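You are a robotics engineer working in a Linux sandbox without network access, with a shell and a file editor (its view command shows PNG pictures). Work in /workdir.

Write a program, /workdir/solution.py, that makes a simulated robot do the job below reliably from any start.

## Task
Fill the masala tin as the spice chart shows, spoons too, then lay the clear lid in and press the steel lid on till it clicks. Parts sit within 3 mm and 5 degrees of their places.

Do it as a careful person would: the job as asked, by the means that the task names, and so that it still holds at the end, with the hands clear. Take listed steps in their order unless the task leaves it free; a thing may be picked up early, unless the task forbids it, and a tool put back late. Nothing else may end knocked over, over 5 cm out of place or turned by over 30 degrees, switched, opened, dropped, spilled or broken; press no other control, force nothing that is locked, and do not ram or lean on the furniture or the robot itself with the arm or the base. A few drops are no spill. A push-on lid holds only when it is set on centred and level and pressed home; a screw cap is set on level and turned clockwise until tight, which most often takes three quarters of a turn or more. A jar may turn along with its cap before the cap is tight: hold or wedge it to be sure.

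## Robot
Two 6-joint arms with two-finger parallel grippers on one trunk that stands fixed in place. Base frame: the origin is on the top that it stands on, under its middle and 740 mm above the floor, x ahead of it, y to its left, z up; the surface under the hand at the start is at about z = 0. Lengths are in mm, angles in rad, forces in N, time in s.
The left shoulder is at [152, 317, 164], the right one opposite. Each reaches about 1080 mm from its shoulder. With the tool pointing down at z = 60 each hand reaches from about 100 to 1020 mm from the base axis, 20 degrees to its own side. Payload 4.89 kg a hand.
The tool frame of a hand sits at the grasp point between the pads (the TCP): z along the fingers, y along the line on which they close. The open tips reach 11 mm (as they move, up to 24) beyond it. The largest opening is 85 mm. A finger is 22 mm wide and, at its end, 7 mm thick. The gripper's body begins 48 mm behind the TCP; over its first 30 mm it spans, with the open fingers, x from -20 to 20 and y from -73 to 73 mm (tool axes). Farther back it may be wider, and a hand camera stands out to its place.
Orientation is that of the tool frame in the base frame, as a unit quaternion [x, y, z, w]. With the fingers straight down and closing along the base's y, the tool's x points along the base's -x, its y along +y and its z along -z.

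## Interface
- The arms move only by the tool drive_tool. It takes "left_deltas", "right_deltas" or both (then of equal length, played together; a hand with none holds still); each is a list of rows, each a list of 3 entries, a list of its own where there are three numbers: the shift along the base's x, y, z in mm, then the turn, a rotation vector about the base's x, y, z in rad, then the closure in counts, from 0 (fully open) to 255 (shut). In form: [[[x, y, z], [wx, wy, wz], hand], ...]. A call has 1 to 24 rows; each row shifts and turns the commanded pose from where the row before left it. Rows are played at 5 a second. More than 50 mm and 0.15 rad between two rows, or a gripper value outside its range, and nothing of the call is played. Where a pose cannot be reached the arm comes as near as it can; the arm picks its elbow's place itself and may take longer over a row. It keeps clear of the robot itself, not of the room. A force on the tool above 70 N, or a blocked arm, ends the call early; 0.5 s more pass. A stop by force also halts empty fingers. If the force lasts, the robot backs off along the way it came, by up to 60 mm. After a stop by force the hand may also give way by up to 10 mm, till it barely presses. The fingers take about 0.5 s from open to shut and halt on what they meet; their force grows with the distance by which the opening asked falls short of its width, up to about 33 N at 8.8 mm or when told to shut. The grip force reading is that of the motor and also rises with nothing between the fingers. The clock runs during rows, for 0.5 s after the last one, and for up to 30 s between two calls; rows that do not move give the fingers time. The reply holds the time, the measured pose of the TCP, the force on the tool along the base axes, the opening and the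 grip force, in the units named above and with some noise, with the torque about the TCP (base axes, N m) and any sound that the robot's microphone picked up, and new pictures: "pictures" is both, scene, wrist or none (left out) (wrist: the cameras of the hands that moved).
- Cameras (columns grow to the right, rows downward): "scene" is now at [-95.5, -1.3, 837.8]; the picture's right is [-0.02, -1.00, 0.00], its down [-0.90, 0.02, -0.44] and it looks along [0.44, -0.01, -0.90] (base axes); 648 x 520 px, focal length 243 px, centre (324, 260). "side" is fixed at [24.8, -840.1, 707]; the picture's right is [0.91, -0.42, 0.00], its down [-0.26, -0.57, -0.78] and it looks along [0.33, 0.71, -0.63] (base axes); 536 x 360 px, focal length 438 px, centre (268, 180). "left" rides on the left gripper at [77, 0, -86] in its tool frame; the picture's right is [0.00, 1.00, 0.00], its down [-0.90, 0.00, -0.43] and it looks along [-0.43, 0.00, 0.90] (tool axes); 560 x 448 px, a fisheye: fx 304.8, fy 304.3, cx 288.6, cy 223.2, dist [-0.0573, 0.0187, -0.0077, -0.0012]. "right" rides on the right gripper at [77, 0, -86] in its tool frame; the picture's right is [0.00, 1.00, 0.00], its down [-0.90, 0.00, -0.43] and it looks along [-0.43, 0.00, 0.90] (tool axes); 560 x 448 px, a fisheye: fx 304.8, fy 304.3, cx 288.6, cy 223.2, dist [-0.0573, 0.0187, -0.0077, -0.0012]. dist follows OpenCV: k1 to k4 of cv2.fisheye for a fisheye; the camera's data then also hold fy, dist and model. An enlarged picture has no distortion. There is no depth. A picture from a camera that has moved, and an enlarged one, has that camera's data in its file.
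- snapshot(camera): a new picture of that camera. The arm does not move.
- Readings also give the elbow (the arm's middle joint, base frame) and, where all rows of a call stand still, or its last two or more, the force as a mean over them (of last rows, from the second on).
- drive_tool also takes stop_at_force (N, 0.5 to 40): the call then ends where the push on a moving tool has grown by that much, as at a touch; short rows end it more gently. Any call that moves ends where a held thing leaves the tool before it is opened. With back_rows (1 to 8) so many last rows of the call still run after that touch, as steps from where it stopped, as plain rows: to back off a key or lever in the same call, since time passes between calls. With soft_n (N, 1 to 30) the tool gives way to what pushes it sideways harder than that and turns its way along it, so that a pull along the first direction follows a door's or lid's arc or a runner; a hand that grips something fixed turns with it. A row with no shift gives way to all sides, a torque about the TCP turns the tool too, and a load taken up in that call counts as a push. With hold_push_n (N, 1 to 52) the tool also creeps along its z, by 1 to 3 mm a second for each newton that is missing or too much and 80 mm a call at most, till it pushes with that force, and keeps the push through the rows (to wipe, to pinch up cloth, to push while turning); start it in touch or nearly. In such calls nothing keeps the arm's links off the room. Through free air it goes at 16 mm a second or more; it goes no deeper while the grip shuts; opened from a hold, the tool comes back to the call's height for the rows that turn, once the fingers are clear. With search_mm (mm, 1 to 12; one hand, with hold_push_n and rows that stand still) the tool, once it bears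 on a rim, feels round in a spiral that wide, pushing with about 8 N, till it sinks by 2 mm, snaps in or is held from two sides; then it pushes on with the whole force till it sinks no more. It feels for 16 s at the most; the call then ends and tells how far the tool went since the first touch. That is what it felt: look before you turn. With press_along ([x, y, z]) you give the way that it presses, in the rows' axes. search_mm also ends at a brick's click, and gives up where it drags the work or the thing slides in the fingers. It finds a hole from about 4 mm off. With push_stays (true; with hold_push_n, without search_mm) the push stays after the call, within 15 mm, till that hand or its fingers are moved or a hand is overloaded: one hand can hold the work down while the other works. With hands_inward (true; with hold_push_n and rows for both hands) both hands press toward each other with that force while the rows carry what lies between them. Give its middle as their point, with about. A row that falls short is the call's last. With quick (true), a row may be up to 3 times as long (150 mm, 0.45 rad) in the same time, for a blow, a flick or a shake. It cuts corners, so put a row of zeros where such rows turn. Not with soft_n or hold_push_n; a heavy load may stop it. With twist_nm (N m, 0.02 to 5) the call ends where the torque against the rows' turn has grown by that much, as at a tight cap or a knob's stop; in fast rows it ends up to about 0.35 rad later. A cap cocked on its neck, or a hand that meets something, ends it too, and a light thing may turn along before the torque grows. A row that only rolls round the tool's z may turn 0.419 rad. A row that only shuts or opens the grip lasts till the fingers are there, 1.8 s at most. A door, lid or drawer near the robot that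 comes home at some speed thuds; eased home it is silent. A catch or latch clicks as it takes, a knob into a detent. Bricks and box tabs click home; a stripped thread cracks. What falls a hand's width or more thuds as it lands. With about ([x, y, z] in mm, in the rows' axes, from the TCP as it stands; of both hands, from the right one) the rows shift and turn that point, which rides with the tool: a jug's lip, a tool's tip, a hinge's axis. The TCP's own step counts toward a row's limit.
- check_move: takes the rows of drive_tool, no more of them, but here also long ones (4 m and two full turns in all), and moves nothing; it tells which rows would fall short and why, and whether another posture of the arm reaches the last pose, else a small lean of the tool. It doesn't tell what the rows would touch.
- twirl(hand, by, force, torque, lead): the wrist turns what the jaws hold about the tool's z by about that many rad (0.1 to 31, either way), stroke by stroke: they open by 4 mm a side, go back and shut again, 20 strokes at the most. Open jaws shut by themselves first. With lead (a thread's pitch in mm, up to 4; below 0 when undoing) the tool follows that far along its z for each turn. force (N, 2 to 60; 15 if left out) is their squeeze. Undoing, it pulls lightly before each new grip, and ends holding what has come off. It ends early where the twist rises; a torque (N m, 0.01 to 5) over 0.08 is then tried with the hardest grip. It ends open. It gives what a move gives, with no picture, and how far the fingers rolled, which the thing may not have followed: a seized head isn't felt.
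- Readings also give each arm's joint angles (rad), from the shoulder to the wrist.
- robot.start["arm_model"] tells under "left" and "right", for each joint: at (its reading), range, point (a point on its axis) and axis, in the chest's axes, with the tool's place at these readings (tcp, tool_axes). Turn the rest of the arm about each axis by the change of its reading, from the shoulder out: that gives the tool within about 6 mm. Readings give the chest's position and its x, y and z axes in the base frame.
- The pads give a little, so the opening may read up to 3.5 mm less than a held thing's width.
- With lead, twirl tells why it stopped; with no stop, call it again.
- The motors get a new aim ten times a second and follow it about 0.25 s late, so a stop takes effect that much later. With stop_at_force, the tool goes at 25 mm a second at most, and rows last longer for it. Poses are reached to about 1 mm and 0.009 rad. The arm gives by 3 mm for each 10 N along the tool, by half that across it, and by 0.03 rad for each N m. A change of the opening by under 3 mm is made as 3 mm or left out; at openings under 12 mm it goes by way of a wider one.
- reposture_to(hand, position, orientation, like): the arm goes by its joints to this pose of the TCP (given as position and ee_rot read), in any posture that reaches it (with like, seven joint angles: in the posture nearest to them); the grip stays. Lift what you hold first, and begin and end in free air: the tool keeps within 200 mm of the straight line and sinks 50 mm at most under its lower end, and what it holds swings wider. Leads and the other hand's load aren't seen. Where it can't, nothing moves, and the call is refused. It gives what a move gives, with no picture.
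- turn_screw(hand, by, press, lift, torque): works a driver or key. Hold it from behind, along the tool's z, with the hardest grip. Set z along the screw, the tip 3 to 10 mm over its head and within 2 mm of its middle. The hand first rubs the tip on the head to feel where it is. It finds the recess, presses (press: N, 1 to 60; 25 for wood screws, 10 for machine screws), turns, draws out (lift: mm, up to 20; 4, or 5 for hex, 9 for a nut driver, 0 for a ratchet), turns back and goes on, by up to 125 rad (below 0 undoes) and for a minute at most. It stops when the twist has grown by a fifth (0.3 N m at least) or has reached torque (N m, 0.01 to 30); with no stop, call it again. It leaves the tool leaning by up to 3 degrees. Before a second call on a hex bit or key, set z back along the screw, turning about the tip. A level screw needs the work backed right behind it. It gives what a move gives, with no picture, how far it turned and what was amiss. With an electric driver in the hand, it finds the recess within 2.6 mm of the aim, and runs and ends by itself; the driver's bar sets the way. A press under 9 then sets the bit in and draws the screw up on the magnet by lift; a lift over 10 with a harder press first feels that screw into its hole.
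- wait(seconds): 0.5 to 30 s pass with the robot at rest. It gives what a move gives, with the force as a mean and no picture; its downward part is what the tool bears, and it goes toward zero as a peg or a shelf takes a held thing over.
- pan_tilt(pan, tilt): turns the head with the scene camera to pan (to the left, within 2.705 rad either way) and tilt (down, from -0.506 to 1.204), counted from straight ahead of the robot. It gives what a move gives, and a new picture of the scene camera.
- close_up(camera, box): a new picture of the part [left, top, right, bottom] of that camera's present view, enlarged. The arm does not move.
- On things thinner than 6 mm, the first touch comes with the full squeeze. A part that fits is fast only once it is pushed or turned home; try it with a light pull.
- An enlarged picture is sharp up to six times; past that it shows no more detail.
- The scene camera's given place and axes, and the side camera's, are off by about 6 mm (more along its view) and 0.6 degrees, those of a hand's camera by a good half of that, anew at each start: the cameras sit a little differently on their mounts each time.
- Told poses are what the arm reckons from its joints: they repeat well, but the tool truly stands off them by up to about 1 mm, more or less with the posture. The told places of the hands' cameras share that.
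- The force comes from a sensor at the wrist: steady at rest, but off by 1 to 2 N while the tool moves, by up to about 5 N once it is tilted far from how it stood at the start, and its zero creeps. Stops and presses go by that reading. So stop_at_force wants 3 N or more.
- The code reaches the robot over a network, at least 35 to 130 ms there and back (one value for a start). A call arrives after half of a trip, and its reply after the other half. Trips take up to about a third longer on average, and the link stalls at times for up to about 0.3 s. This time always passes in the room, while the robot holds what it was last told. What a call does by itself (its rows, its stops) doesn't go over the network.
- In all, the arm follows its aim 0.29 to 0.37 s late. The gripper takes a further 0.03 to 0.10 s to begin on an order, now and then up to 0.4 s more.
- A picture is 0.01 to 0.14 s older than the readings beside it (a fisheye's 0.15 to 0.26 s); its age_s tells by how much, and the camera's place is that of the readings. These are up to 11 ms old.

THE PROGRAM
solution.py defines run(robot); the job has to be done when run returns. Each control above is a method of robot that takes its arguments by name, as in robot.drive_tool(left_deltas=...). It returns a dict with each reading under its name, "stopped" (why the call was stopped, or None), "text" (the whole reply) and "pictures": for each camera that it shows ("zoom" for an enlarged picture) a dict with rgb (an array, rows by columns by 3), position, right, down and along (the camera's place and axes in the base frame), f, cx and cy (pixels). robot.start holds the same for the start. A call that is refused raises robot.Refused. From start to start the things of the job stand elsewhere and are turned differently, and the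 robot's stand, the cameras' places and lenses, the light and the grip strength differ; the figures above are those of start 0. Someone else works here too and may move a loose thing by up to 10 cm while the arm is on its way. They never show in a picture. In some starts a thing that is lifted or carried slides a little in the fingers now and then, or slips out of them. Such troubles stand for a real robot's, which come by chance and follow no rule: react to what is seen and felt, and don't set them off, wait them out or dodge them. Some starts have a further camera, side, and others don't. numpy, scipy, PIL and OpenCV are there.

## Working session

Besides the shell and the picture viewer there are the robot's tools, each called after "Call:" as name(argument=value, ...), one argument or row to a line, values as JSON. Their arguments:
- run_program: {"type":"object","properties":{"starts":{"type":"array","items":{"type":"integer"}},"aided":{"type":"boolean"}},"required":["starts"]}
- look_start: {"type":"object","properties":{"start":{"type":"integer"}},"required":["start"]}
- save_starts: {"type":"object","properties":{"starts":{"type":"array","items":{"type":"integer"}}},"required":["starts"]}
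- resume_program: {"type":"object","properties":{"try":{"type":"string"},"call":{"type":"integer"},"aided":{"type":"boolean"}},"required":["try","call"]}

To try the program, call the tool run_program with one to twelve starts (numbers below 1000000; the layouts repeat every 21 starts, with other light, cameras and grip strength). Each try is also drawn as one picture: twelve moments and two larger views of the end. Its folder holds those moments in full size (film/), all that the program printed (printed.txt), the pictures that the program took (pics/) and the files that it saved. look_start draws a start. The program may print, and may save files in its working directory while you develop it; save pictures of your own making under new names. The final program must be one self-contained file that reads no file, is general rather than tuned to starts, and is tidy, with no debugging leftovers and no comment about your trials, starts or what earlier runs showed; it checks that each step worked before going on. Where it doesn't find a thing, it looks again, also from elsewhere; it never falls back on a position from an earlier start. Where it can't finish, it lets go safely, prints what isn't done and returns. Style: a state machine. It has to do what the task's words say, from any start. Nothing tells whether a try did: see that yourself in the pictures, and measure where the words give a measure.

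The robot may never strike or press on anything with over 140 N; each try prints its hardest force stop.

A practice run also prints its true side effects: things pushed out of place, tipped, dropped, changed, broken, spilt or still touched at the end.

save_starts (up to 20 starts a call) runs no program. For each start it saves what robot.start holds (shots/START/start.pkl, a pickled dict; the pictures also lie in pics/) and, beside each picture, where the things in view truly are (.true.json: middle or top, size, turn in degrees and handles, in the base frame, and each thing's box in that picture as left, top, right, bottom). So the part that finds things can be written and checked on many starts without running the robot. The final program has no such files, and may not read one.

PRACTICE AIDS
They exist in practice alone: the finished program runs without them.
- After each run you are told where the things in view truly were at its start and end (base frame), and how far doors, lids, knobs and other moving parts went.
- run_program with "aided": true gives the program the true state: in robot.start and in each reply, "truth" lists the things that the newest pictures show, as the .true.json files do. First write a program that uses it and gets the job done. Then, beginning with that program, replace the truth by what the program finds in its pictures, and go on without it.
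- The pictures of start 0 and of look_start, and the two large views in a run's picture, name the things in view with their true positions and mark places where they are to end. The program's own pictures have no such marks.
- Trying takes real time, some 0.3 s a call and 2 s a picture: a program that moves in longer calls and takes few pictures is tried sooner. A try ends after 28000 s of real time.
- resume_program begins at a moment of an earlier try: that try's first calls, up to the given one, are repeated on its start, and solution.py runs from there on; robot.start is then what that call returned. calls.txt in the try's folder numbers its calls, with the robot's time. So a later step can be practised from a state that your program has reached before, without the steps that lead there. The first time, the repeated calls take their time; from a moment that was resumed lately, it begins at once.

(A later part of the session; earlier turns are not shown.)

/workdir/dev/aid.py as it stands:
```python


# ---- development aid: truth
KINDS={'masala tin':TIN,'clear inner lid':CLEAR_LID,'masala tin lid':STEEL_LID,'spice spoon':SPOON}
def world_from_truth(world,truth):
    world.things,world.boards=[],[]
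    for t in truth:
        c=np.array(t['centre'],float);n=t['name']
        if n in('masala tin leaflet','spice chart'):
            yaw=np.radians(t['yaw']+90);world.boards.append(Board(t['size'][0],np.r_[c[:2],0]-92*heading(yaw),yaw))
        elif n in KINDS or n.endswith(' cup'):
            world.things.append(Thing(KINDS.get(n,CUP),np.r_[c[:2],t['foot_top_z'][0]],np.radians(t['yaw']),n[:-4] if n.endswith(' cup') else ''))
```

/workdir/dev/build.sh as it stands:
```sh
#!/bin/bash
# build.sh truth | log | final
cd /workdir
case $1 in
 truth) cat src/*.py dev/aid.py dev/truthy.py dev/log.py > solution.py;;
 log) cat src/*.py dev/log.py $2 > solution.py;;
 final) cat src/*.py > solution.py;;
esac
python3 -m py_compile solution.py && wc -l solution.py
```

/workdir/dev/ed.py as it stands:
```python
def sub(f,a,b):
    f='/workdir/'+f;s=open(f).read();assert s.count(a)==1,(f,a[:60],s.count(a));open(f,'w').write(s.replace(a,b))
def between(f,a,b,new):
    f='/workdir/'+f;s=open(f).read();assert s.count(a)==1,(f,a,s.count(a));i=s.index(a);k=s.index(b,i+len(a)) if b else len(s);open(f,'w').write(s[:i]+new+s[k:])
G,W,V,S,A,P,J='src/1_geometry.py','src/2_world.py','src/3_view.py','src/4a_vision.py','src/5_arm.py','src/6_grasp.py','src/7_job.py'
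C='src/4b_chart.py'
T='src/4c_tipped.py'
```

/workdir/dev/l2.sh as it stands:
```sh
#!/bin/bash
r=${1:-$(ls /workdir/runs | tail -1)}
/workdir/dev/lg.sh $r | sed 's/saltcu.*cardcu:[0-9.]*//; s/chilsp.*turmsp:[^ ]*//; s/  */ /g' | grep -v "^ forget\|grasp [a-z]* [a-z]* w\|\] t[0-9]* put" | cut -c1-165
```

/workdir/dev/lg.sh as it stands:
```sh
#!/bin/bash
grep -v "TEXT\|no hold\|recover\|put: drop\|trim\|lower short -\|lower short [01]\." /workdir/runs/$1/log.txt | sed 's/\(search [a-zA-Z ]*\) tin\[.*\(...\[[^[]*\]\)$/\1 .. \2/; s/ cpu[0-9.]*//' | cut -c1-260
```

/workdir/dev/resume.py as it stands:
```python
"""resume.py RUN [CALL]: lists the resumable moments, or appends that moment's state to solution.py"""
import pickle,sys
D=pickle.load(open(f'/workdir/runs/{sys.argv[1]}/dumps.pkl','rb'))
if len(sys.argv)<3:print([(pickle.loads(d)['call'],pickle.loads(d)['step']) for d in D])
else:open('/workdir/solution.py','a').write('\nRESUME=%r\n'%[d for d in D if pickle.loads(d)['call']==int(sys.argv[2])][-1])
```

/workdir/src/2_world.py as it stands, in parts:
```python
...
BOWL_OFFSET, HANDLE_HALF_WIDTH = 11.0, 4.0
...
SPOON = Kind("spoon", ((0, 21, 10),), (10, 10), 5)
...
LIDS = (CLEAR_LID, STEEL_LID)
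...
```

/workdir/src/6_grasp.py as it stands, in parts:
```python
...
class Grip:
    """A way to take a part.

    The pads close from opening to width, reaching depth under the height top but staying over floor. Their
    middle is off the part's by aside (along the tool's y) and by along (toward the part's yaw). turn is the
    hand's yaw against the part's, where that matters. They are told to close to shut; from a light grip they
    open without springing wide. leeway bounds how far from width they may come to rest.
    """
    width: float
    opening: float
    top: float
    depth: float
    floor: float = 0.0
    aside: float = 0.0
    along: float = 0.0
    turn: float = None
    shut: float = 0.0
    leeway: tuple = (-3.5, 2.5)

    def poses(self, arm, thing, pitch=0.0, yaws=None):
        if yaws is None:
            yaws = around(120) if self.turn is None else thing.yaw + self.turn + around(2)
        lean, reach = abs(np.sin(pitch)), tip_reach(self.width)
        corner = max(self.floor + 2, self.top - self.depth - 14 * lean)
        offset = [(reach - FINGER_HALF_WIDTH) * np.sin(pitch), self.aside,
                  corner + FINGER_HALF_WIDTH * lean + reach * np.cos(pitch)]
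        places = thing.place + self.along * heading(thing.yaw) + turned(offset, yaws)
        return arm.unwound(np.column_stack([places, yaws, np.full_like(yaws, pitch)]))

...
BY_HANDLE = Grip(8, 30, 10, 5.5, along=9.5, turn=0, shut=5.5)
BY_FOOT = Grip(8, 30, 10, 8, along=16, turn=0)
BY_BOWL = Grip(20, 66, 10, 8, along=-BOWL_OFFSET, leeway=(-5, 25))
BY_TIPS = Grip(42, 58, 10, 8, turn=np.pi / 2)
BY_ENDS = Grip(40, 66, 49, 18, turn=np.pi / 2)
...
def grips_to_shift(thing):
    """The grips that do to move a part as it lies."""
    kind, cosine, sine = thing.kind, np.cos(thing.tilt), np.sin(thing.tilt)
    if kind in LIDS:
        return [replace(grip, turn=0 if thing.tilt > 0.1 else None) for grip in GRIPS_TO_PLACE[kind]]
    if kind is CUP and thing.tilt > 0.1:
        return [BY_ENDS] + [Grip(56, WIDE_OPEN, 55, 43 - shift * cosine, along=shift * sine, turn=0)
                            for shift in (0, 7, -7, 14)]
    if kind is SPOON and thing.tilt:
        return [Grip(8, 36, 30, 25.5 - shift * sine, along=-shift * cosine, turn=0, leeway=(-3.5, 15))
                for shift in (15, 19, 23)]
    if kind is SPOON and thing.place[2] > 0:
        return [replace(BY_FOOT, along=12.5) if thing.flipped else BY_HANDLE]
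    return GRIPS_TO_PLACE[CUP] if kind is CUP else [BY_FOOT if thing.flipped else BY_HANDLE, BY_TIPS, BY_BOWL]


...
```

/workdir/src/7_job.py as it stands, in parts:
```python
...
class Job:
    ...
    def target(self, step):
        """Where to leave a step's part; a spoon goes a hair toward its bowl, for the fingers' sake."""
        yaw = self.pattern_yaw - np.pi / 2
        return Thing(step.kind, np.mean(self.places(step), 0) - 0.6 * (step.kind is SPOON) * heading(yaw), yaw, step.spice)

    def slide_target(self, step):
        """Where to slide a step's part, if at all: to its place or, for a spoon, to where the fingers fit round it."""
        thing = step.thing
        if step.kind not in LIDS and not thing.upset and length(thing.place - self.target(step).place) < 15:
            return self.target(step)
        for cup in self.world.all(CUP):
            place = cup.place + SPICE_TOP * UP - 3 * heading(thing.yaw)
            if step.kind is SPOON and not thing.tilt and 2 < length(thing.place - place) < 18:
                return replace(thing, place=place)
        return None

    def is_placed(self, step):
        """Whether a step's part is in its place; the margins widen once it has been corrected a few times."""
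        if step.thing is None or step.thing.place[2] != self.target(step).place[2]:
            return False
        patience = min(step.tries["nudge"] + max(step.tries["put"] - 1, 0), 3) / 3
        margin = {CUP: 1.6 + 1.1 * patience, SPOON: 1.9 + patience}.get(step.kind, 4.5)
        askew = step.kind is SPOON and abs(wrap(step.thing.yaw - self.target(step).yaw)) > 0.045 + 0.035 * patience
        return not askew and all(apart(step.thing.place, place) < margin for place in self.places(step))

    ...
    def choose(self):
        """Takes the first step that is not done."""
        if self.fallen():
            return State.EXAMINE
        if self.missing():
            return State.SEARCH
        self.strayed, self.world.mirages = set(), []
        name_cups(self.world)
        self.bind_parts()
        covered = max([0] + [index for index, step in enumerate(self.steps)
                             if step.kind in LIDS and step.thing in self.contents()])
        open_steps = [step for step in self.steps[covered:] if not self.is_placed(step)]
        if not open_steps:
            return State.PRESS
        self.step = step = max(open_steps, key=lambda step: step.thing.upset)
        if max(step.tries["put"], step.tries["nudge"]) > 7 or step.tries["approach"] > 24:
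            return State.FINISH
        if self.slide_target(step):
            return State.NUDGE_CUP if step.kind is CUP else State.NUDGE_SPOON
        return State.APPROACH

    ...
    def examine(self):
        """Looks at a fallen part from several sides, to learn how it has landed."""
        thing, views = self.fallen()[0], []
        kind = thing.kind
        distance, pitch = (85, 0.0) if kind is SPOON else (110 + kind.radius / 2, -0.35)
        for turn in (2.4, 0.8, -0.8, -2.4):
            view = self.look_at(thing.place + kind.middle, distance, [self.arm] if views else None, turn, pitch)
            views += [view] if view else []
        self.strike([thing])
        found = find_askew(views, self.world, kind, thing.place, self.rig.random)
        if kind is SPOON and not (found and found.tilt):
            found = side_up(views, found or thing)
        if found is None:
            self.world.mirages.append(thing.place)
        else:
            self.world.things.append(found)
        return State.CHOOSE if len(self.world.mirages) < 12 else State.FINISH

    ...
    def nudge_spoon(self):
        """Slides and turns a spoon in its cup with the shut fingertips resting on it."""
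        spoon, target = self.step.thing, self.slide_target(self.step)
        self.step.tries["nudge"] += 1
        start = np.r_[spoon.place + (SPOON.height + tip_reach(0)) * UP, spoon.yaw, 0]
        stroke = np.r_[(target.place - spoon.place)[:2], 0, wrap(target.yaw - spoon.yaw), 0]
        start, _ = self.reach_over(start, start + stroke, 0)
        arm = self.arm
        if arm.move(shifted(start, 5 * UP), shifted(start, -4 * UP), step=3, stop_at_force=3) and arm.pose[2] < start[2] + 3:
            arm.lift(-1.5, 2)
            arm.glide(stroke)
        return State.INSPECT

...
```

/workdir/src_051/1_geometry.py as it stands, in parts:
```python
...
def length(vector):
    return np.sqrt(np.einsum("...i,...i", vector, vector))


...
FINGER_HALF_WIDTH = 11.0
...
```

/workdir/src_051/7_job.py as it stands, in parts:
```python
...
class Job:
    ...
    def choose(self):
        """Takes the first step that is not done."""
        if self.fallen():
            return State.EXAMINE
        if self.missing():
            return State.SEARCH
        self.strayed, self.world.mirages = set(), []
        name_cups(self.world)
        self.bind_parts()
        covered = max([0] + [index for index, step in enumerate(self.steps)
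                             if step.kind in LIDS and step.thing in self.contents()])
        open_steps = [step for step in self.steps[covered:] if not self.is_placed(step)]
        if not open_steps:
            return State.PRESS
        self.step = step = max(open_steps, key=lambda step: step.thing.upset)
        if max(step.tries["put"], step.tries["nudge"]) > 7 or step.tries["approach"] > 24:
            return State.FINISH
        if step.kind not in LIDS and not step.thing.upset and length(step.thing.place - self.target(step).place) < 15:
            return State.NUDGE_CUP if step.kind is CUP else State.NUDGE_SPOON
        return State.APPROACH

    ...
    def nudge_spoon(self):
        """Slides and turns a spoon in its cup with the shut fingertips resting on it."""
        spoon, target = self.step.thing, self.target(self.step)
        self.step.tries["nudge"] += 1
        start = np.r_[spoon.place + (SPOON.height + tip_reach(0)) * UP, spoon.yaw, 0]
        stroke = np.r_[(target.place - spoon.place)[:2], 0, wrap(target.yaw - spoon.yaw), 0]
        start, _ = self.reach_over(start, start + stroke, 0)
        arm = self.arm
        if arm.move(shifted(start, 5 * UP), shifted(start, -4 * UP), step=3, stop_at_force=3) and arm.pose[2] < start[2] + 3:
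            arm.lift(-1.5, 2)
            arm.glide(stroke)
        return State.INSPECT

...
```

Call:
resume_program(
  try="056_start43",
  call=395,
  aided=true,
)

```text
start 43: the program ran to its end; ended at 677 s after 77 calls; force stops 0; side effects: none; picture: runs/057_start43/film.png
truly, at the start (base frame, mm): masala tin middle [276.0, 186.0, 33.0], turned -96.0 degrees; salt cup middle [292.0, -178.0, 20.0], turned 54.0 degrees; turmeric cup middle [109.0, 22.0, 20.0], turned -161.0 degrees; mustard cup middle [420.0, 549.0, 20.0], turned 149.0 degrees; coriander cup middle [445.0, 171.0, 20.0], turned 36.0 degrees; chilli cup middle [214.0, 345.0, 20.0], turned -109.0 degrees; cardamom cup middle [222.0, 0.0, 20.0], turned 123.0 degrees; cumin cup middle [362.0, -2.0, 20.0], turned 158.0 degrees; spice spoon middle [480.0, 447.0, 5.0], turned -5.0 degrees; spice spoon middle [382.0, 412.0, 5.0], turned 160.0 degrees; clear inner lid middle [246.0, 589.0, 9.0], turned 83.0 degrees; masala tin lid middle [90.0, -210.0, 18.0], turned 163.0 degrees; spice chart middle [583.0, -80.0, 133.0], turned -91.0 degrees; masala tin leaflet middle [653.0, 424.0, 133.0], turned -93.0 degrees
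truly, at the end (base frame, mm): masala tin middle [276.0, 186.0, 33.0], turned -96.0 degrees; salt cup middle [276.0, 186.0, 24.0], turned 140.0 degrees; turmeric cup middle [216.0, 192.0, 24.0], turned -164.0 degrees; mustard cup middle [241.0, 136.0, 24.0], turned 164.0 degrees; coriander cup middle [302.0, 131.0, 24.0], turned 1.0 degrees; chilli cup middle [337.0, 180.0, 24.0], turned -163.0 degrees; cardamom cup middle [311.0, 236.0, 24.0], turned 80.0 degrees; cumin cup middle [251.0, 241.0, 24.0], turned -55.0 degrees; spice spoon middle [480.0, 447.0, 5.0], turned -5.0 degrees; spice spoon middle [498.0, 89.0, 10.0], turned 44.0 degrees; clear inner lid middle [246.0, 589.0, 9.0], turned 83.0 degrees; masala tin lid middle [90.0, -210.0, 18.0], turned 163.0 degrees; masala tin leaflet middle [653.0, 424.0, 133.0], turned -93.0 degrees
JUDGE salt 0.0 ring [0.9 0.7 0.6 0.5 0.3 0.6] yaw -5.3 spoons [(302.8, 90, 5.0), (185.8, 139, 10.0)] lids [(404.1, 9.0), (437.5, 18.0)] tilts [('spice spoon', 128)]
closed False troubles ['the spoon is out of reach', 'the spoon is out of reach', 'the spoon is out of reach', 'the spoon is out of reach', 'the spoon is out of reach'] tries salt cup:ap2pu1nu1 mustard cup:ap2pu2 cardamom cup:ap2pu2 chilli spoon:nu1ap6
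```

```bash
cd /workdir/dev; cat > l3.sh <<'EOF'
#!/bin/bash
/workdir/dev/l2.sh $1 | grep -v "search\|^ side" | sed 's/views \[\([0-9]*\)[^]]*\]/v\1/; s/chilli spoon//; s/turmeric spoon//; s/(\[[0-9., -]* 24.0\], 0),* *//g; s/\] t[0-9]*/]/' | cut -c1-125
EOF
chmod +x l3.sh; ./l3.sh | head -64
```

```text
[395] nudge_spoon  
[400] inspect  
 askew spoon [329.6 173.6 20. ] v4 score 0.30 [366.3 191.2 59.6]
[414] examine  spoon [317.8 162. 20. ] yaw 327 tilt 0 False mir 0 true []
[426] approach  
approach: the spoon is out of reach
[427] inspect  chilsp:31.5/54.4deg
[434] approach  
approach: the spoon is out of reach
[435] inspect  chilsp:27.0/68.4deg
[441] approach  
approach: the spoon is out of reach
[442] inspect  chilsp:30.7/60.3deg
[448] approach  
approach: the spoon is out of reach
[449] inspect  chilsp:29.4/54.8deg
[455] approach  
approach: the spoon is out of reach
[456] inspect  chilsp:31.3/66.7deg
[462] approach  
approach: the spoon is out of reach
[463] inspect  chilsp:26.7/146.3deg
Not done: place the , place the , place the clear lid, place the steel lid, press the steel lid on
[469] finish  
```

```bash
cd /workdir/dev; python3 - <<'EOF'
from ed import *
between(J,"    def slide_target(self, step):","    def is_placed(self, step):","")
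sub(J,'''        if self.slide_target(step):
''','''        if step.kind not in LIDS and not step.thing.upset and length(step.thing.place - self.target(step).place) < 15:
''')
sub(J,"spoon, target = self.step.thing, self.slide_target(self.step)","spoon, target = self.step.thing, self.target(self.step)")
sub(J,'''        if kind is SPOON and not (found and found.tilt):
''','''        if kind is SPOON and (not found.tilt if found else thing.place[2] == 0):
''')
sub(P,"return [replace(BY_FOOT, along=12.5) if thing.flipped else BY_HANDLE]","return [BY_PAD_EDGES if thing.flipped else BY_HANDLE]")
sub(P,"BY_TIPS = ","BY_PAD_EDGES = Grip(20, 32, 10, 8, along=-BOWL_OFFSET, ahead=7.5)\nBY_TIPS = ")
sub(P,"    aside: float = 0.0\n","    ahead: float = 0.0\n    aside: float = 0.0\n")
sub(P,"offset = [(reach - FINGER_HALF_WIDTH) * np.sin(pitch), self.aside,","offset = [(reach - FINGER_HALF_WIDTH) * np.sin(pitch) + self.ahead, self.aside,")
sub(P,'''middle is off the part's by aside (along the tool's y) and by along (toward the part's yaw). turn is the
    hand's yaw against the part's, where that matters. They are told to close to shut; from a light grip they
    open without springing wide.''','''middle is off the part's by ahead and aside (as the hand faces) and by along (toward the part's yaw). turn is
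    the hand's yaw against the part's, where that matters. They are told to close to shut; from a light grip they
    open without springing wide.''')
EOF
./build.sh log dev/x_rims3.py; python3 resume.py 056_start43 395
```

```text
2365 solution.py
```

Call:
resume_program(
  try="056_start43",
  call=395,
  aided=true,
)

```text
start 43: the program ran to its end; ended at 1159 s after 350 calls; force stops 0; side effects: none; picture: runs/058_start43/film.png
truly, at the start (base frame, mm): masala tin middle [276.0, 186.0, 33.0], turned -96.0 degrees; salt cup middle [292.0, -178.0, 20.0], turned 54.0 degrees; turmeric cup middle [109.0, 22.0, 20.0], turned -161.0 degrees; mustard cup middle [420.0, 549.0, 20.0], turned 149.0 degrees; coriander cup middle [445.0, 171.0, 20.0], turned 36.0 degrees; chilli cup middle [214.0, 345.0, 20.0], turned -109.0 degrees; cardamom cup middle [222.0, 0.0, 20.0], turned 123.0 degrees; cumin cup middle [362.0, -2.0, 20.0], turned 158.0 degrees; spice spoon middle [480.0, 447.0, 5.0], turned -5.0 degrees; spice spoon middle [382.0, 412.0, 5.0], turned 160.0 degrees; clear inner lid middle [246.0, 589.0, 9.0], turned 83.0 degrees; masala tin lid middle [90.0, -210.0, 18.0], turned 163.0 degrees; spice chart middle [583.0, -80.0, 133.0], turned -91.0 degrees; masala tin leaflet middle [653.0, 424.0, 133.0], turned -93.0 degrees
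truly, at the end (base frame, mm): masala tin middle [276.0, 186.0, 33.0], turned -96.0 degrees; salt cup middle [276.0, 186.0, 24.0], turned 141.0 degrees; turmeric cup middle [215.0, 191.0, 24.0], turned -164.0 degrees; mustard cup middle [241.0, 136.0, 24.0], turned 164.0 degrees; coriander cup middle [302.0, 131.0, 24.0], turned 1.0 degrees; chilli cup middle [337.0, 180.0, 24.0], turned -158.0 degrees; cardamom cup middle [312.0, 236.0, 24.0], turned 80.0 degrees; cumin cup middle [251.0, 241.0, 24.0], turned -55.0 degrees; spice spoon middle [216.0, 193.0, 33.0], turned -93.0 degrees; spice spoon middle [337.0, 181.0, 33.0], turned -97.0 degrees; clear inner lid middle [246.0, 589.0, 9.0], turned 83.0 degrees; masala tin lid middle [90.0, -210.0, 18.0], turned 163.0 degrees; masala tin leaflet middle [653.0, 424.0, 133.0], turned -93.0 degrees
DROP 585 r 59 z 33.0 t 0
DROP 713 r 53 z 33.0 t 0
SPOONS DONE
JUDGE salt 0.0 ring [0.9 0.6 0.6 0.9 0.4 1.2] yaw -5.2 spoons [(1.5, 2, 33.0), (0.9, -2, 33.0)] lids [(404.1, 9.0), (437.5, 18.0)] tilts []
closed False troubles ['dropped'] tries salt cup:ap2pu1nu1 mustard cup:ap2pu2 chilli cup:ap2pu1nu1 cardamom cup:ap2pu2 chilli spoon:nu5 turmeric spoon:nu1
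```

```bash
cd /workdir/dev; ./l3.sh | head -64
```

```text
 locate spoon [329.4 173.8 28. ] -> None view 0
[395] approach  right [321.5 188.6 54. 87. 0. ] w20 a-11 o26 direct False s5
[404] inspect  
 askew spoon [329.2 173.9 20. ] v5 score 0.30 [364.6 166.6 58.6]
[418] examine  cardamom cup [311.6 235.8 4. ] yaw 51 tilt 0 False mir 1 true []
 askew spoon [276. 185.8 20. ] v10 score 0.25 [201.8 175.7 39.7]
[434] examine  cardamom cup [311.6 235.8 4. ] yaw 51 tilt 0 False mir 2 true []
 askew spoon [89.4 53.2 0. ] v28 score 0.07 [64.7 16.5 37.4]
[491] examine  cardamom cup [311.6 235.8 4. ] yaw 51 tilt 0 False mir 3 true []
 askew spoon [498.5 88.8 0. ] v34 score 0.29 [510. 84.8 6.9]
[510] examine  spoon [499.4 87.9 0. ] yaw 48 tilt 0 False mir 3 true [([498.0, 89.0, 10.0], 128)]
[524] approach  left [491.6 80.5 28. -48. -15. ] w20 a-11 o66 direct False s-3
[533] approach  right [489.8 82.2 28. -48. -15. ] w20 a-11 o66 direct False s-8
[542] approach  left [492.3 79.3 26. -39. 0. ] w20 a-11 o66 direct False s-6
[553] set_aside  
[558] approach  left [466.1 157.3 28.5 49.2 0. ] w8 a10 o30 direct True s25
[559] inspect  
 locate spoon [459.9 150.1 0. ] -> [452.4 141.6 0. ] view 45
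[564] approach  left [459.3 147.8 28.5 35.7 0. ] w8 a10 o30 direct True s25
DROP 585 r 59 z 33.0 t 0
 askew spoon [335.8 181.3 28. ] v52 score 1.22 [335.8 180.5 32.4]
[590] examine  spoon [335.3 180.4 28. ] yaw 487 tilt 0 False mir 0 true [([335.0, 181.0, 33.0], 0)]
[602] nudge_spoon  
[611] inspect  chilsp:2.5/-100.9deg
[620] nudge_spoon  
[627] inspect  chilsp:3.4/-48.3deg
[636] nudge_spoon  
[642] inspect  chilsp:0.9/-16.8deg
[650] nudge_cup chilli cup 
[660] inspect chilli cup chilsp:0.8/-16.2deg
[668] nudge_spoon  
[674] inspect  chilsp:0.6/-6.6deg
[682] nudge_spoon  
[688] inspect  chilsp:0.7/-1.9deg
[693] approach  left [490.2 446.6 28.5 -5. 0. ] w8 a10 o30 direct True s27
DROP 713 r 53 z 33.0 t 0
 askew spoon [223.2 189.8 28. ] v74 score 1.26 [223.2 190.8 32.4]
[718] examine  spoon [223.2 190.2 28. ] yaw 268 tilt 0 False mir 0 true [([223.0, 190.0, 33.0], 0)]
[730] nudge_spoon  
[737] inspect  
Not done: place the clear lid, place the steel lid, press the steel lid on
[742] finish clear lid 
```

```bash
cd /workdir/dev; sed -i "/SPOONS DONE/d" x_rims3.py; ./build.sh log dev/x_rims3.py
```

```text
2364 solution.py
```

Call:
run_program(
  starts=[66,67,68,69,70,71],
  aided=true,
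)

```text
start 66: the program ran to its end; ended at 793 s after 508 calls; force stops 0; side effects: none; picture: runs/059_start66/film.png
truly, at the start (base frame, mm): masala tin middle [331.0, 136.0, 33.0], turned 171.0 degrees; salt cup middle [368.0, -52.0, 20.0], turned -60.0 degrees; turmeric cup middle [136.0, 87.0, 20.0], turned 75.0 degrees; mustard cup middle [513.0, 319.0, 20.0], turned 83.0 degrees; coriander cup middle [180.0, 245.0, 20.0], turned 160.0 degrees; chilli cup middle [298.0, 338.0, 20.0], turned -19.0 degrees; cardamom cup middle [251.0, -29.0, 20.0], turned -134.0 degrees; cumin cup middle [114.0, 3.0, 20.0], turned -112.0 degrees; spice spoon middle [528.0, 449.0, 5.0], turned 25.0 degrees; spice spoon middle [440.0, 314.0, 5.0], turned -160.0 degrees; clear inner lid middle [330.0, 583.0, 9.0], turned 9.0 degrees; masala tin lid middle [141.0, -189.0, 18.0], turned 172.0 degrees; spice chart middle [592.0, -114.0, 133.0], turned -110.0 degrees; masala tin leaflet middle [683.0, 342.0, 133.0], turned -103.0 degrees
truly, at the end (base frame, mm): masala tin middle [331.0, 136.0, 33.0], turned 171.0 degrees; salt cup middle [331.0, 136.0, 24.0], turned -42.0 degrees; turmeric cup middle [272.0, 147.0, 24.0], turned 121.0 degrees; mustard cup middle [291.0, 91.0, 24.0], turned 119.0 degrees; coriander cup middle [351.0, 79.0, 24.0], turned 117.0 degrees; chilli cup middle [392.0, 125.0, 24.0], turned -27.0 degrees; cardamom cup middle [371.0, 181.0, 24.0], turned -153.0 degrees; cumin cup middle [311.0, 194.0, 24.0], turned 118.0 degrees; spice spoon middle [528.0, 449.0, 5.0], turned 25.0 degrees; spice spoon middle [396.0, 125.0, 36.0], turned 168.0 degrees; clear inner lid middle [330.0, 583.0, 9.0], turned 9.0 degrees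; masala tin lid middle [141.0, -189.0, 18.0], turned 172.0 degrees
DROP 324 r 56 z 36.0 t 88
JUDGE salt 0.0 ring [1.7 0.3 0.8 0.6 0.9 0.8] yaw -10.9 spoons [(352.5, 126, 5.0), (5.6, -91, 36.0)] lids [(447.0, 9.0), (376.5, 18.0)] tilts [('spice spoon', 88)]
closed False troubles ['dropped'] tries coriander cup:ap4pu1 chilli cup:ap1pu1nu3 cardamom cup:ap1pu1nu1 chilli spoon:nu8

start 67: the program ran to its end; ended at 721 s after 450 calls; force stops 0; side effects: none; picture: runs/059_start67/film.png
truly, at the start (base frame, mm): masala tin middle [301.0, -101.0, 33.0], turned -97.0 degrees; salt cup middle [460.0, -239.0, 20.0], turned -72.0 degrees; turmeric cup middle [75.0, -132.0, 20.0], turned -169.0 degrees; mustard cup middle [524.0, 183.0, 20.0], turned -78.0 degrees; coriander cup middle [280.0, 106.0, 20.0], turned 109.0 degrees; chilli cup middle [131.0, 18.0, 20.0], turned -52.0 degrees; cardamom cup middle [84.0, -262.0, 20.0], turned -175.0 degrees; cumin cup middle [463.0, -86.0, 20.0], turned 122.0 degrees; spice spoon middle [375.0, 125.0, 5.0], turned 14.0 degrees; spice spoon middle [470.0, 321.0, 5.0], turned 68.0 degrees; clear inner lid middle [313.0, 323.0, 9.0], turned -93.0 degrees; masala tin lid middle [272.0, -481.0, 18.0], turned -31.0 degrees; masala tin leaflet middle [675.0, 82.0, 133.0], turned -99.0 degrees; spice chart middle [628.0, -311.0, 133.0], turned -95.0 degrees
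truly, at the end (base frame, mm): masala tin middle [301.0, -101.0, 33.0], turned -97.0 degrees; salt cup middle [302.0, -101.0, 24.0], turned -46.0 degrees; turmeric cup middle [241.0, -94.0, 24.0], turned -70.0 degrees; mustard cup middle [266.0, -151.0, 24.0], turned 176.0 degrees; coriander cup middle [327.0, -157.0, 24.0], turned 94.0 degrees; chilli cup middle [361.0, -107.0, 24.0], turned -92.0 degrees; cardamom cup middle [337.0, -52.0, 24.0], turned -145.0 degrees; cumin cup middle [277.0, -45.0, 24.0], turned -164.0 degrees; spice spoon middle [372.0, -88.0, 39.0], turned 74.0 degrees; spice spoon middle [470.0, 321.0, 5.0], turned 68.0 degrees; clear inner lid middle [313.0, 323.0, 9.0], turned -93.0 degrees; masala tin lid middle [272.0, -481.0, 18.0], turned -31.0 degrees; spice chart middle [628.0, -311.0, 133.0], turned -95.0 degrees
DROP 300 r 72 z 39.0 t 21
JUDGE salt 1.0 ring [0.3 1.5 1.1 0.8 1.  0.5] yaw -5.9 spoons [(22.1, 170, 39.0), (441.9, 164, 5.0)] lids [(424.2, 9.0), (381.1, 18.0)] tilts [('spice spoon', 21)]
closed False troubles ['dropped', 'the fingers met something on the way to the spoon', 'the fingers met something on the way to the spoon', 'the fingers met something on the way to the spoon', 'the fingers met something on the way to the spoon'] tries turmeric cup:ap1pu1nu1 chilli spoon:ap5

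start 68: the program ran to its end; ended at 987 s after 672 calls; force stops 0; side effects: none; picture: runs/059_start68/film.png
truly, at the start (base frame, mm): masala tin middle [290.0, -43.0, 33.0], turned -86.0 degrees; salt cup middle [156.0, -217.0, 20.0], turned -146.0 degrees; turmeric cup middle [483.0, -340.0, 20.0], turned 111.0 degrees; mustard cup middle [95.0, -78.0, 20.0], turned 0.0 degrees; coriander cup middle [278.0, 169.0, 20.0], turned 123.0 degrees; chilli cup middle [481.0, 276.0, 20.0], turned -88.0 degrees; cardamom cup middle [373.0, -224.0, 20.0], turned -79.0 degrees; cumin cup middle [486.0, -172.0, 20.0], turned 144.0 degrees; spice spoon middle [442.0, -40.0, 5.0], turned 99.0 degrees; spice spoon middle [450.0, 212.0, 5.0], turned -5.0 degrees; clear inner lid middle [290.0, 344.0, 9.0], turned 65.0 degrees; masala tin lid middle [296.0, -487.0, 18.0], turned -7.0 degrees; masala tin leaflet middle [640.0, 212.0, 133.0], turned -89.0 degrees; spice chart middle [650.0, -177.0, 133.0], turned -91.0 degrees
truly, at the end (base frame, mm): masala tin middle [290.0, -43.0, 33.0], turned -86.0 degrees; salt cup middle [290.0, -44.0, 24.0], turned -127.0 degrees; turmeric cup middle [229.0, -43.0, 24.0], turned 102.0 degrees; mustard cup middle [259.0, -96.0, 24.0], turned -51.0 degrees; coriander cup middle [320.0, -96.0, 24.0], turned 102.0 degrees; chilli cup middle [351.0, -44.0, 24.0], turned -74.0 degrees; cardamom cup middle [320.0, 9.0, 24.0], turned -49.0 degrees; cumin cup middle [259.0, 7.0, 24.0], turned -132.0 degrees; spice spoon middle [351.0, -43.0, 33.0], turned -86.0 degrees; spice spoon middle [216.0, -71.0, 44.0], turned -73.0 degrees; clear inner lid middle [290.0, 344.0, 9.0], turned 65.0 degrees; masala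 tin lid middle [296.0, -487.0, 18.0], turned -7.0 degrees
DROP 319 r 56 z 33.0 t 0
DROP 387 r 79 z 44.0 t 50
JUDGE salt 1.0 ring [1.1 0.7 1.  0.5 2.5 0.5] yaw -0.0 spoons [(0.5, 4, 33.0), (31.1, 17, 44.0)] lids [(387.0, 9.0), (444.0, 18.0)] tilts [('spice spoon', 50)]
closed False troubles ['dropped', 'the fingers met something on the way to the spoon', 'the fingers met something on the way to the spoon', 'the spoon is out of reach', 'the spoon is out of reach'] tries salt cup:ap3pu1nu1 cardamom cup:ap1pu1nu1 chilli spoon:nu2 turmeric spoon:ap5

start 69: the program ran to its end; ended at 974 s after 675 calls; force stops 0; side effects: none; picture: runs/059_start69/film.png
truly, at the start (base frame, mm): masala tin middle [331.0, -83.0, 33.0], turned -83.0 degrees; salt cup middle [544.0, -323.0, 20.0], turned 146.0 degrees; turmeric cup middle [173.0, -221.0, 20.0], turned -150.0 degrees; mustard cup middle [513.0, 75.0, 20.0], turned -97.0 degrees; coriander cup middle [499.0, -58.0, 20.0], turned -69.0 degrees; chilli cup middle [283.0, 96.0, 20.0], turned -71.0 degrees; cardamom cup middle [395.0, -272.0, 20.0], turned 29.0 degrees; cumin cup middle [509.0, -178.0, 20.0], turned -173.0 degrees; spice spoon middle [390.0, 257.0, 5.0], turned -92.0 degrees; spice spoon middle [380.0, 67.0, 5.0], turned -85.0 degrees; clear inner lid middle [255.0, 258.0, 9.0], turned -88.0 degrees; masala tin lid middle [369.0, -473.0, 18.0], turned 20.0 degrees; masala tin leaflet middle [650.0, 195.0, 133.0], turned -82.0 degrees; spice chart middle [721.0, -186.0, 133.0], turned -81.0 degrees
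truly, at the end (base frame, mm): masala tin middle [331.0, -83.0, 33.0], turned -83.0 degrees; salt cup middle [332.0, -83.0, 24.0], turned 178.0 degrees; turmeric cup middle [273.0, -90.0, 24.0], turned 175.0 degrees; mustard cup middle [308.0, -140.0, 24.0], turned -173.0 degrees; coriander cup middle [369.0, -131.0, 24.0], turned -134.0 degrees; chilli cup middle [391.0, -74.0, 24.0], turned 170.0 degrees; cardamom cup middle [354.0, -27.0, 24.0], turned 74.0 degrees; cumin cup middle [294.0, -34.0, 24.0], turned 107.0 degrees; spice spoon middle [283.0, -87.0, 42.0], turned 46.0 degrees; spice spoon middle [395.0, -74.0, 33.0], turned -77.0 degrees; clear inner lid middle [255.0, 258.0, 9.0], turned -88.0 degrees; masala tin lid middle [369.0, -473.0, 18.0], turned 20.0 degrees
DROP 275 r 52 z 43.0 t 149
DROP 391 r 49 z 42.0 t 152
JUDGE salt 1.0 ring [0.8 1.  1.  2.3 1.2 0.1] yaw 7.8 spoons [(12.7, 128, 42.0), (4.1, 5, 33.0)] lids [(349.4, 9.0), (391.8, 18.0)] tilts [('spice spoon', 153), ('spice spoon', 180)]
closed False troubles ['dropped'] tries salt cup:ap2pu1nu2 turmeric cup:ap2pu1nu8 chilli spoon:ap3nu5 turmeric spoon:nu6

start 70: the program ran to its end; ended at 735 s after 465 calls; force stops 0; side effects: none; picture: runs/059_start70/film.png
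truly, at the start (base frame, mm): masala tin middle [299.0, 49.0, 33.0], turned -95.0 degrees; salt cup middle [401.0, -116.0, 20.0], turned 27.0 degrees; turmeric cup middle [130.0, -31.0, 20.0], turned -118.0 degrees; mustard cup middle [441.0, 328.0, 20.0], turned 73.0 degrees; coriander cup middle [345.0, 293.0, 20.0], turned 177.0 degrees; chilli cup middle [490.0, 4.0, 20.0], turned -156.0 degrees; cardamom cup middle [202.0, 281.0, 20.0], turned -121.0 degrees; cumin cup middle [442.0, -279.0, 20.0], turned 46.0 degrees; spice spoon middle [446.0, 88.0, 5.0], turned -114.0 degrees; spice spoon middle [428.0, 429.0, 5.0], turned -91.0 degrees; clear inner lid middle [260.0, 480.0, 9.0], turned -119.0 degrees; masala tin lid middle [193.0, -238.0, 18.0], turned 21.0 degrees; masala tin leaflet middle [660.0, 273.0, 133.0], turned -96.0 degrees; spice chart middle [639.0, -151.0, 133.0], turned -95.0 degrees
truly, at the end (base frame, mm): masala tin middle [300.0, 49.0, 33.0], turned -95.0 degrees; salt cup middle [301.0, 49.0, 24.0], turned 2.0 degrees; turmeric cup middle [239.0, 53.0, 24.0], turned -94.0 degrees; mustard cup middle [266.0, -2.0, 24.0], turned 115.0 degrees; coriander cup middle [327.0, -5.0, 24.0], turned 117.0 degrees; chilli cup middle [362.0, 45.0, 24.0], turned 180.0 degrees; cardamom cup middle [333.0, 98.0, 24.0], turned 41.0 degrees; cumin cup middle [274.0, 104.0, 24.0], turned -33.0 degrees; spice spoon middle [365.0, 29.0, 38.0], turned -93.0 degrees; spice spoon middle [428.0, 429.0, 5.0], turned -91.0 degrees; clear inner lid middle [260.0, 480.0, 9.0], turned -119.0 degrees; masala tin lid middle [193.0, -238.0, 18.0], turned 21.0 degrees
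DROP 315 r 68 z 38.0 t 16
JUDGE salt 1.0 ring [1.6 0.5 0.8 0.6 0.9 1.4] yaw -3.9 spoons [(16.6, 1, 38.0), (390.0, 3, 5.0)] lids [(432.9, 9.0), (306.3, 18.0)] tilts [('spice spoon', 15)]
closed False troubles ['dropped', 'the fingers met something on the way to the spoon', 'the fingers met something on the way to the spoon', 'the fingers met something on the way to the spoon', 'the fingers met something on the way to the spoon'] tries salt cup:ap3pu1 coriander cup:ap3pu1 chilli spoon:ap5

start 71: the program ran to its end; ended at 703 s after 429 calls; force stops 0; side effects: none; picture: runs/059_start71/film.png
truly, at the start (base frame, mm): masala tin middle [266.0, 82.0, 33.0], turned -105.0 degrees; salt cup middle [385.0, -144.0, 20.0], turned 12.0 degrees; turmeric cup middle [103.0, 158.0, 20.0], turned -51.0 degrees; mustard cup middle [404.0, 278.0, 20.0], turned -102.0 degrees; coriander cup middle [442.0, 159.0, 20.0], turned 14.0 degrees; chilli cup middle [131.0, 291.0, 20.0], turned -55.0 degrees; cardamom cup middle [442.0, 38.0, 20.0], turned -109.0 degrees; cumin cup middle [293.0, -82.0, 20.0], turned 179.0 degrees; spice spoon middle [433.0, -35.0, 5.0], turned -47.0 degrees; spice spoon middle [510.0, 403.0, 5.0], turned -122.0 degrees; clear inner lid middle [362.0, 490.0, 9.0], turned -61.0 degrees; masala tin lid middle [46.0, -204.0, 18.0], turned -10.0 degrees; masala tin leaflet middle [678.0, 250.0, 133.0], turned -106.0 degrees; spice chart middle [567.0, -133.0, 133.0], turned -102.0 degrees
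truly, at the end (base frame, mm): masala tin middle [266.0, 82.0, 33.0], turned -105.0 degrees; salt cup middle [267.0, 82.0, 24.0], turned 43.0 degrees; turmeric cup middle [207.0, 95.0, 24.0], turned -29.0 degrees; mustard cup middle [225.0, 38.0, 24.0], turned -63.0 degrees; coriander cup middle [283.0, 24.0, 24.0], turned -24.0 degrees; chilli cup middle [325.0, 68.0, 24.0], turned -9.0 degrees; cardamom cup middle [307.0, 126.0, 24.0], turned 161.0 degrees; cumin cup middle [248.0, 140.0, 24.0], turned -144.0 degrees; spice spoon middle [322.0, 71.0, 33.0], turned 32.0 degrees; spice spoon middle [510.0, 403.0, 5.0], turned -122.0 degrees; clear inner lid middle [362.0, 490.0, 9.0], turned -61.0 degrees; masala tin lid middle [46.0, -204.0, 18.0], turned -10.0 degrees
DROP 274 r 57 z 33.0 t 180
JUDGE salt 1.0 ring [0.4 0.7 0.4 0.6 0.4 0.4] yaw -13.0 spoons [(4.0, 135, 33.0), (382.4, -19, 5.0)] lids [(419.1, 9.0), (360.8, 18.0)] tilts [('spice spoon', 180)]
closed False troubles ['dropped', 'the fingers met something on the way to the spoon', 'the fingers met something on the way to the spoon', 'the fingers met something on the way to the spoon', 'the fingers met something on the way to the spoon'] tries chilli spoon:ap5
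```

```bash
cd /workdir/dev; for s in 66 67 68 69 70 71; do echo == $s; ./l3.sh 059_start$s | awk '/DROP (324|300|387|275|315|274)/{f=1} f' | grep -v "^grasp" | head -$([ $s = 69 ] && echo 14 || echo 7); done; cat x_env.py | head -30
```

```text
== 66
DROP 324 r 56 z 36.0 t 88
 askew spoon [393.7 149.9 20. ] v79 score 0.58 [387.5 123.1 34.3]
[329] examine  spoon [386.7 121.9 28. ] yaw 149 tilt 0 False mir 0 true [([387.0, 125.0, 36.0], 88)]
[342] nudge_spoon  
[346] inspect  chilsp:2.8/-96.4deg
[354] nudge_cup cardamom cup 
[365] inspect cardamom cup chilsp:5.1/-95.8deg
== 67
DROP 300 r 72 z 39.0 t 21
 askew spoon [ 360. -119.3 20. ] v69 score 1.04 [370.9 -87.5 37.9]
[305] examine  spoon [370.9 -87.5 32.9] yaw -107 tilt 19 False mir 0 true [([372.0, -88.0, 39.0], 21)]
[317] approach  right [375. -74. 66.3 73.2 0. ] w8 a-14 o12.0 direct False s-3
 askew spoon [370.9 -87.5 20. ] v75 score 1.00 [371. -88.3 38.4]
[332] examine  spoon [371. -88.3 33.4] yaw -107 tilt 17 False mir 0 true [([372.0, -88.0, 39.0], 21)]
[345] approach  left [ 375.1 -74.6 66.3 -106.6 0. ] w8 a-14 o12.0 direct False s-3
== 68
DROP 387 r 79 z 44.0 t 50
 askew spoon [215.8 -41.5 20. ] v92 score 0.52 [215.7 -71.5 44.2]
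[392] examine  spoon [215.7 -71.5 39.2] yaw -73 tilt 47 False mir 0 true [([216.0, -71.0, 44.0], 50)]
[404] approach  left [211.1 -56.6 84.7 -72.8 0. ] w8 a-16 o12.0 direct False s-3
 askew spoon [215.7 -71.5 20. ] v98 score 0.55 [216.2 -71.4 44.1]
[415] examine  spoon [216.2 -71.4 39.1] yaw -75 tilt 47 False mir 0 true [([216.0, -71.0, 44.0], 50)]
[427] approach  right [213.6 -61.5 78.6 104.8 0. ] w8 a-10 o12.0 direct False s-3
== 69
DROP 275 r 52 z 43.0 t 149
 askew spoon [395.7 -65.1 20. ] v67 score 0.72 [379.4 -86.7 36.1]
[280] examine  spoon [380.9 -86.8 28. ] yaw 208 tilt 0 False mir 0 true [([383.0, -86.0, 43.0], 149)]
[292] approach  
approach: the spoon is out of reach
[293] inspect  chilsp:17.2/-64.8deg
[300] approach  
approach: the spoon is out of reach
[301] inspect  chilsp:17.9/-58.2deg
 locate spoon [380.4 -88.2 28. ] -> None view 75
[307] approach  right [375.7 -92.1 56. 39.8 15. ] w8 a10 o12.0 direct False s-4
[315] inspect  chilsp:6.3/-69.1deg
[323] nudge_spoon  
[330] inspect  chilsp:2.0/-39.8deg
== 70
DROP 315 r 68 z 38.0 t 16
 askew spoon [379.2 50.7 20. ] v76 score 1.10 [364. 30.1 37.9]
[320] examine  spoon [364. 30.1 32.9] yaw 86 tilt 14 False mir 0 true [([365.0, 30.0, 38.0], 16)]
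[332] approach  right [363.1 15.6 65.1 86.5 0. ] w8 a-15 o12.0 direct False s-3
 askew spoon [364. 30.1 20. ] v82 score 1.00 [364.7 29.6 37. ]
[345] examine  spoon [364.7 29.6 32. ] yaw 86 tilt 12 False mir 0 true [([365.0, 29.0, 38.0], 15)]
[358] approach  left [363.5 11.1 64.4 -93.6 0. ] w8 a-19 o12.0 direct False s-3
== 71
DROP 274 r 57 z 33.0 t 180
 askew spoon [323.6 74.5 28. ] v67 score 0.79 [322.4 71.3 30.1]
[279] examine  spoon [321.4 71.4 28. ] yaw 390 tilt 0 True mir 0 true [([322.0, 71.0, 33.0], 180)]
[291] approach  right [320.7 70.6 54. 30. 0. ] w20 a-11 o26 direct False s5
 askew spoon [323.5 71. 28. ] v73 score 0.67 [320.1 72.5 29.5]
[306] examine  spoon [321.6 72. 28. ] yaw 33 tilt 0 True mir 0 true [([322.0, 71.0, 33.0], 180)]
[318] approach  left [319.1 59.2 54. -45. 0. ] w20 a-11 o24.0 direct False s4

def run(robot):
    job=LOG['job']=Job(robot);job.survey();job.read_chart()
    W=job.world;world_from_truth(W,robot.start['truth'])
    arm=W.arms[1];job.use(arm)
    cup=next(c for c in W.all(CUP) if c.spice=='turmeric');sp=min(W.all(SPOON),key=lambda s:s.place[1])
    def where():
        v=arm.look();c=next(np.array(t['centre'],float) for t in v.truth if t['name']==str(cup))
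        s=min([t for t in v.truth if t['name']=='spice spoon'],key=lambda t:t['centre'][1]);return c,np.array(s['centre'],float),s['yaw'],s['tilt']
    g=Grip(8,30,10,6.5,along=9.5)
    p=g.poses(arm,sp,0,np.array([sp.yaw]))[0];arm.set_opening(30);arm.travel(shifted(p,60*UP))
    for grip,w,depth,drop in [(6,12,6.5,0),(0,12,4,3),(6,12,4,3),(0,13,4,3),(6,12,6.5,0),(0,12,4,3),(6,12,4,3),(0,13,4,3),(0,16,4,10.5),(0,16,4,10.5),(6,12,4,0),(6,12,4,0),(4,12,4,1.5),(4,12,4,1.5)]:
      try:
        for k in range(2):
            d=where();q=np.r_[d[1][:2]+9.5*heading(np.radians(d[2]))[:2],d[1][2]+5-depth+24,np.radians(d[2]),0]
            arm.move(np.r_[q[:2],85,q[3:]],q,step=12)
            if apart(where()[1],d[1])<3:break
            arm.move(shifted(q,50*UP))
        arm.set_opening(grip);w0=arm.opening;arm.move(np.r_[q[:2],85,q[3:]],step=12);c=where()[0]
        q=np.r_[c[0]+9.5,c[1],34-depth+24+drop,0,0];arm.move(np.r_[q[:2],85,q[3:]]);arm.move(q,step=6)
        a=where();t0=job.rig.readings['time_s'];arm.set_opening(w);ws=(w0,arm.opening,round(job.rig.readings['time_s']-t0,1))
        t=arm.position;arm.move(shifted(q,25*UP),step=8);d=where()
        print((grip,w,depth,drop),'al %.1f'%(t-a[0])[0],ws,'tilt',a[3],'| cup',d[0]-a[0],'sp',d[1]-a[1],d[2]-a[2])
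        arm.set_opening(20);arm.set_opening(12)
      except Trouble as e:print(e);arm.set_opening(20);arm.set_opening(12)
    pickle.dump(LOG['views'],open('views.pkl','wb'))
```

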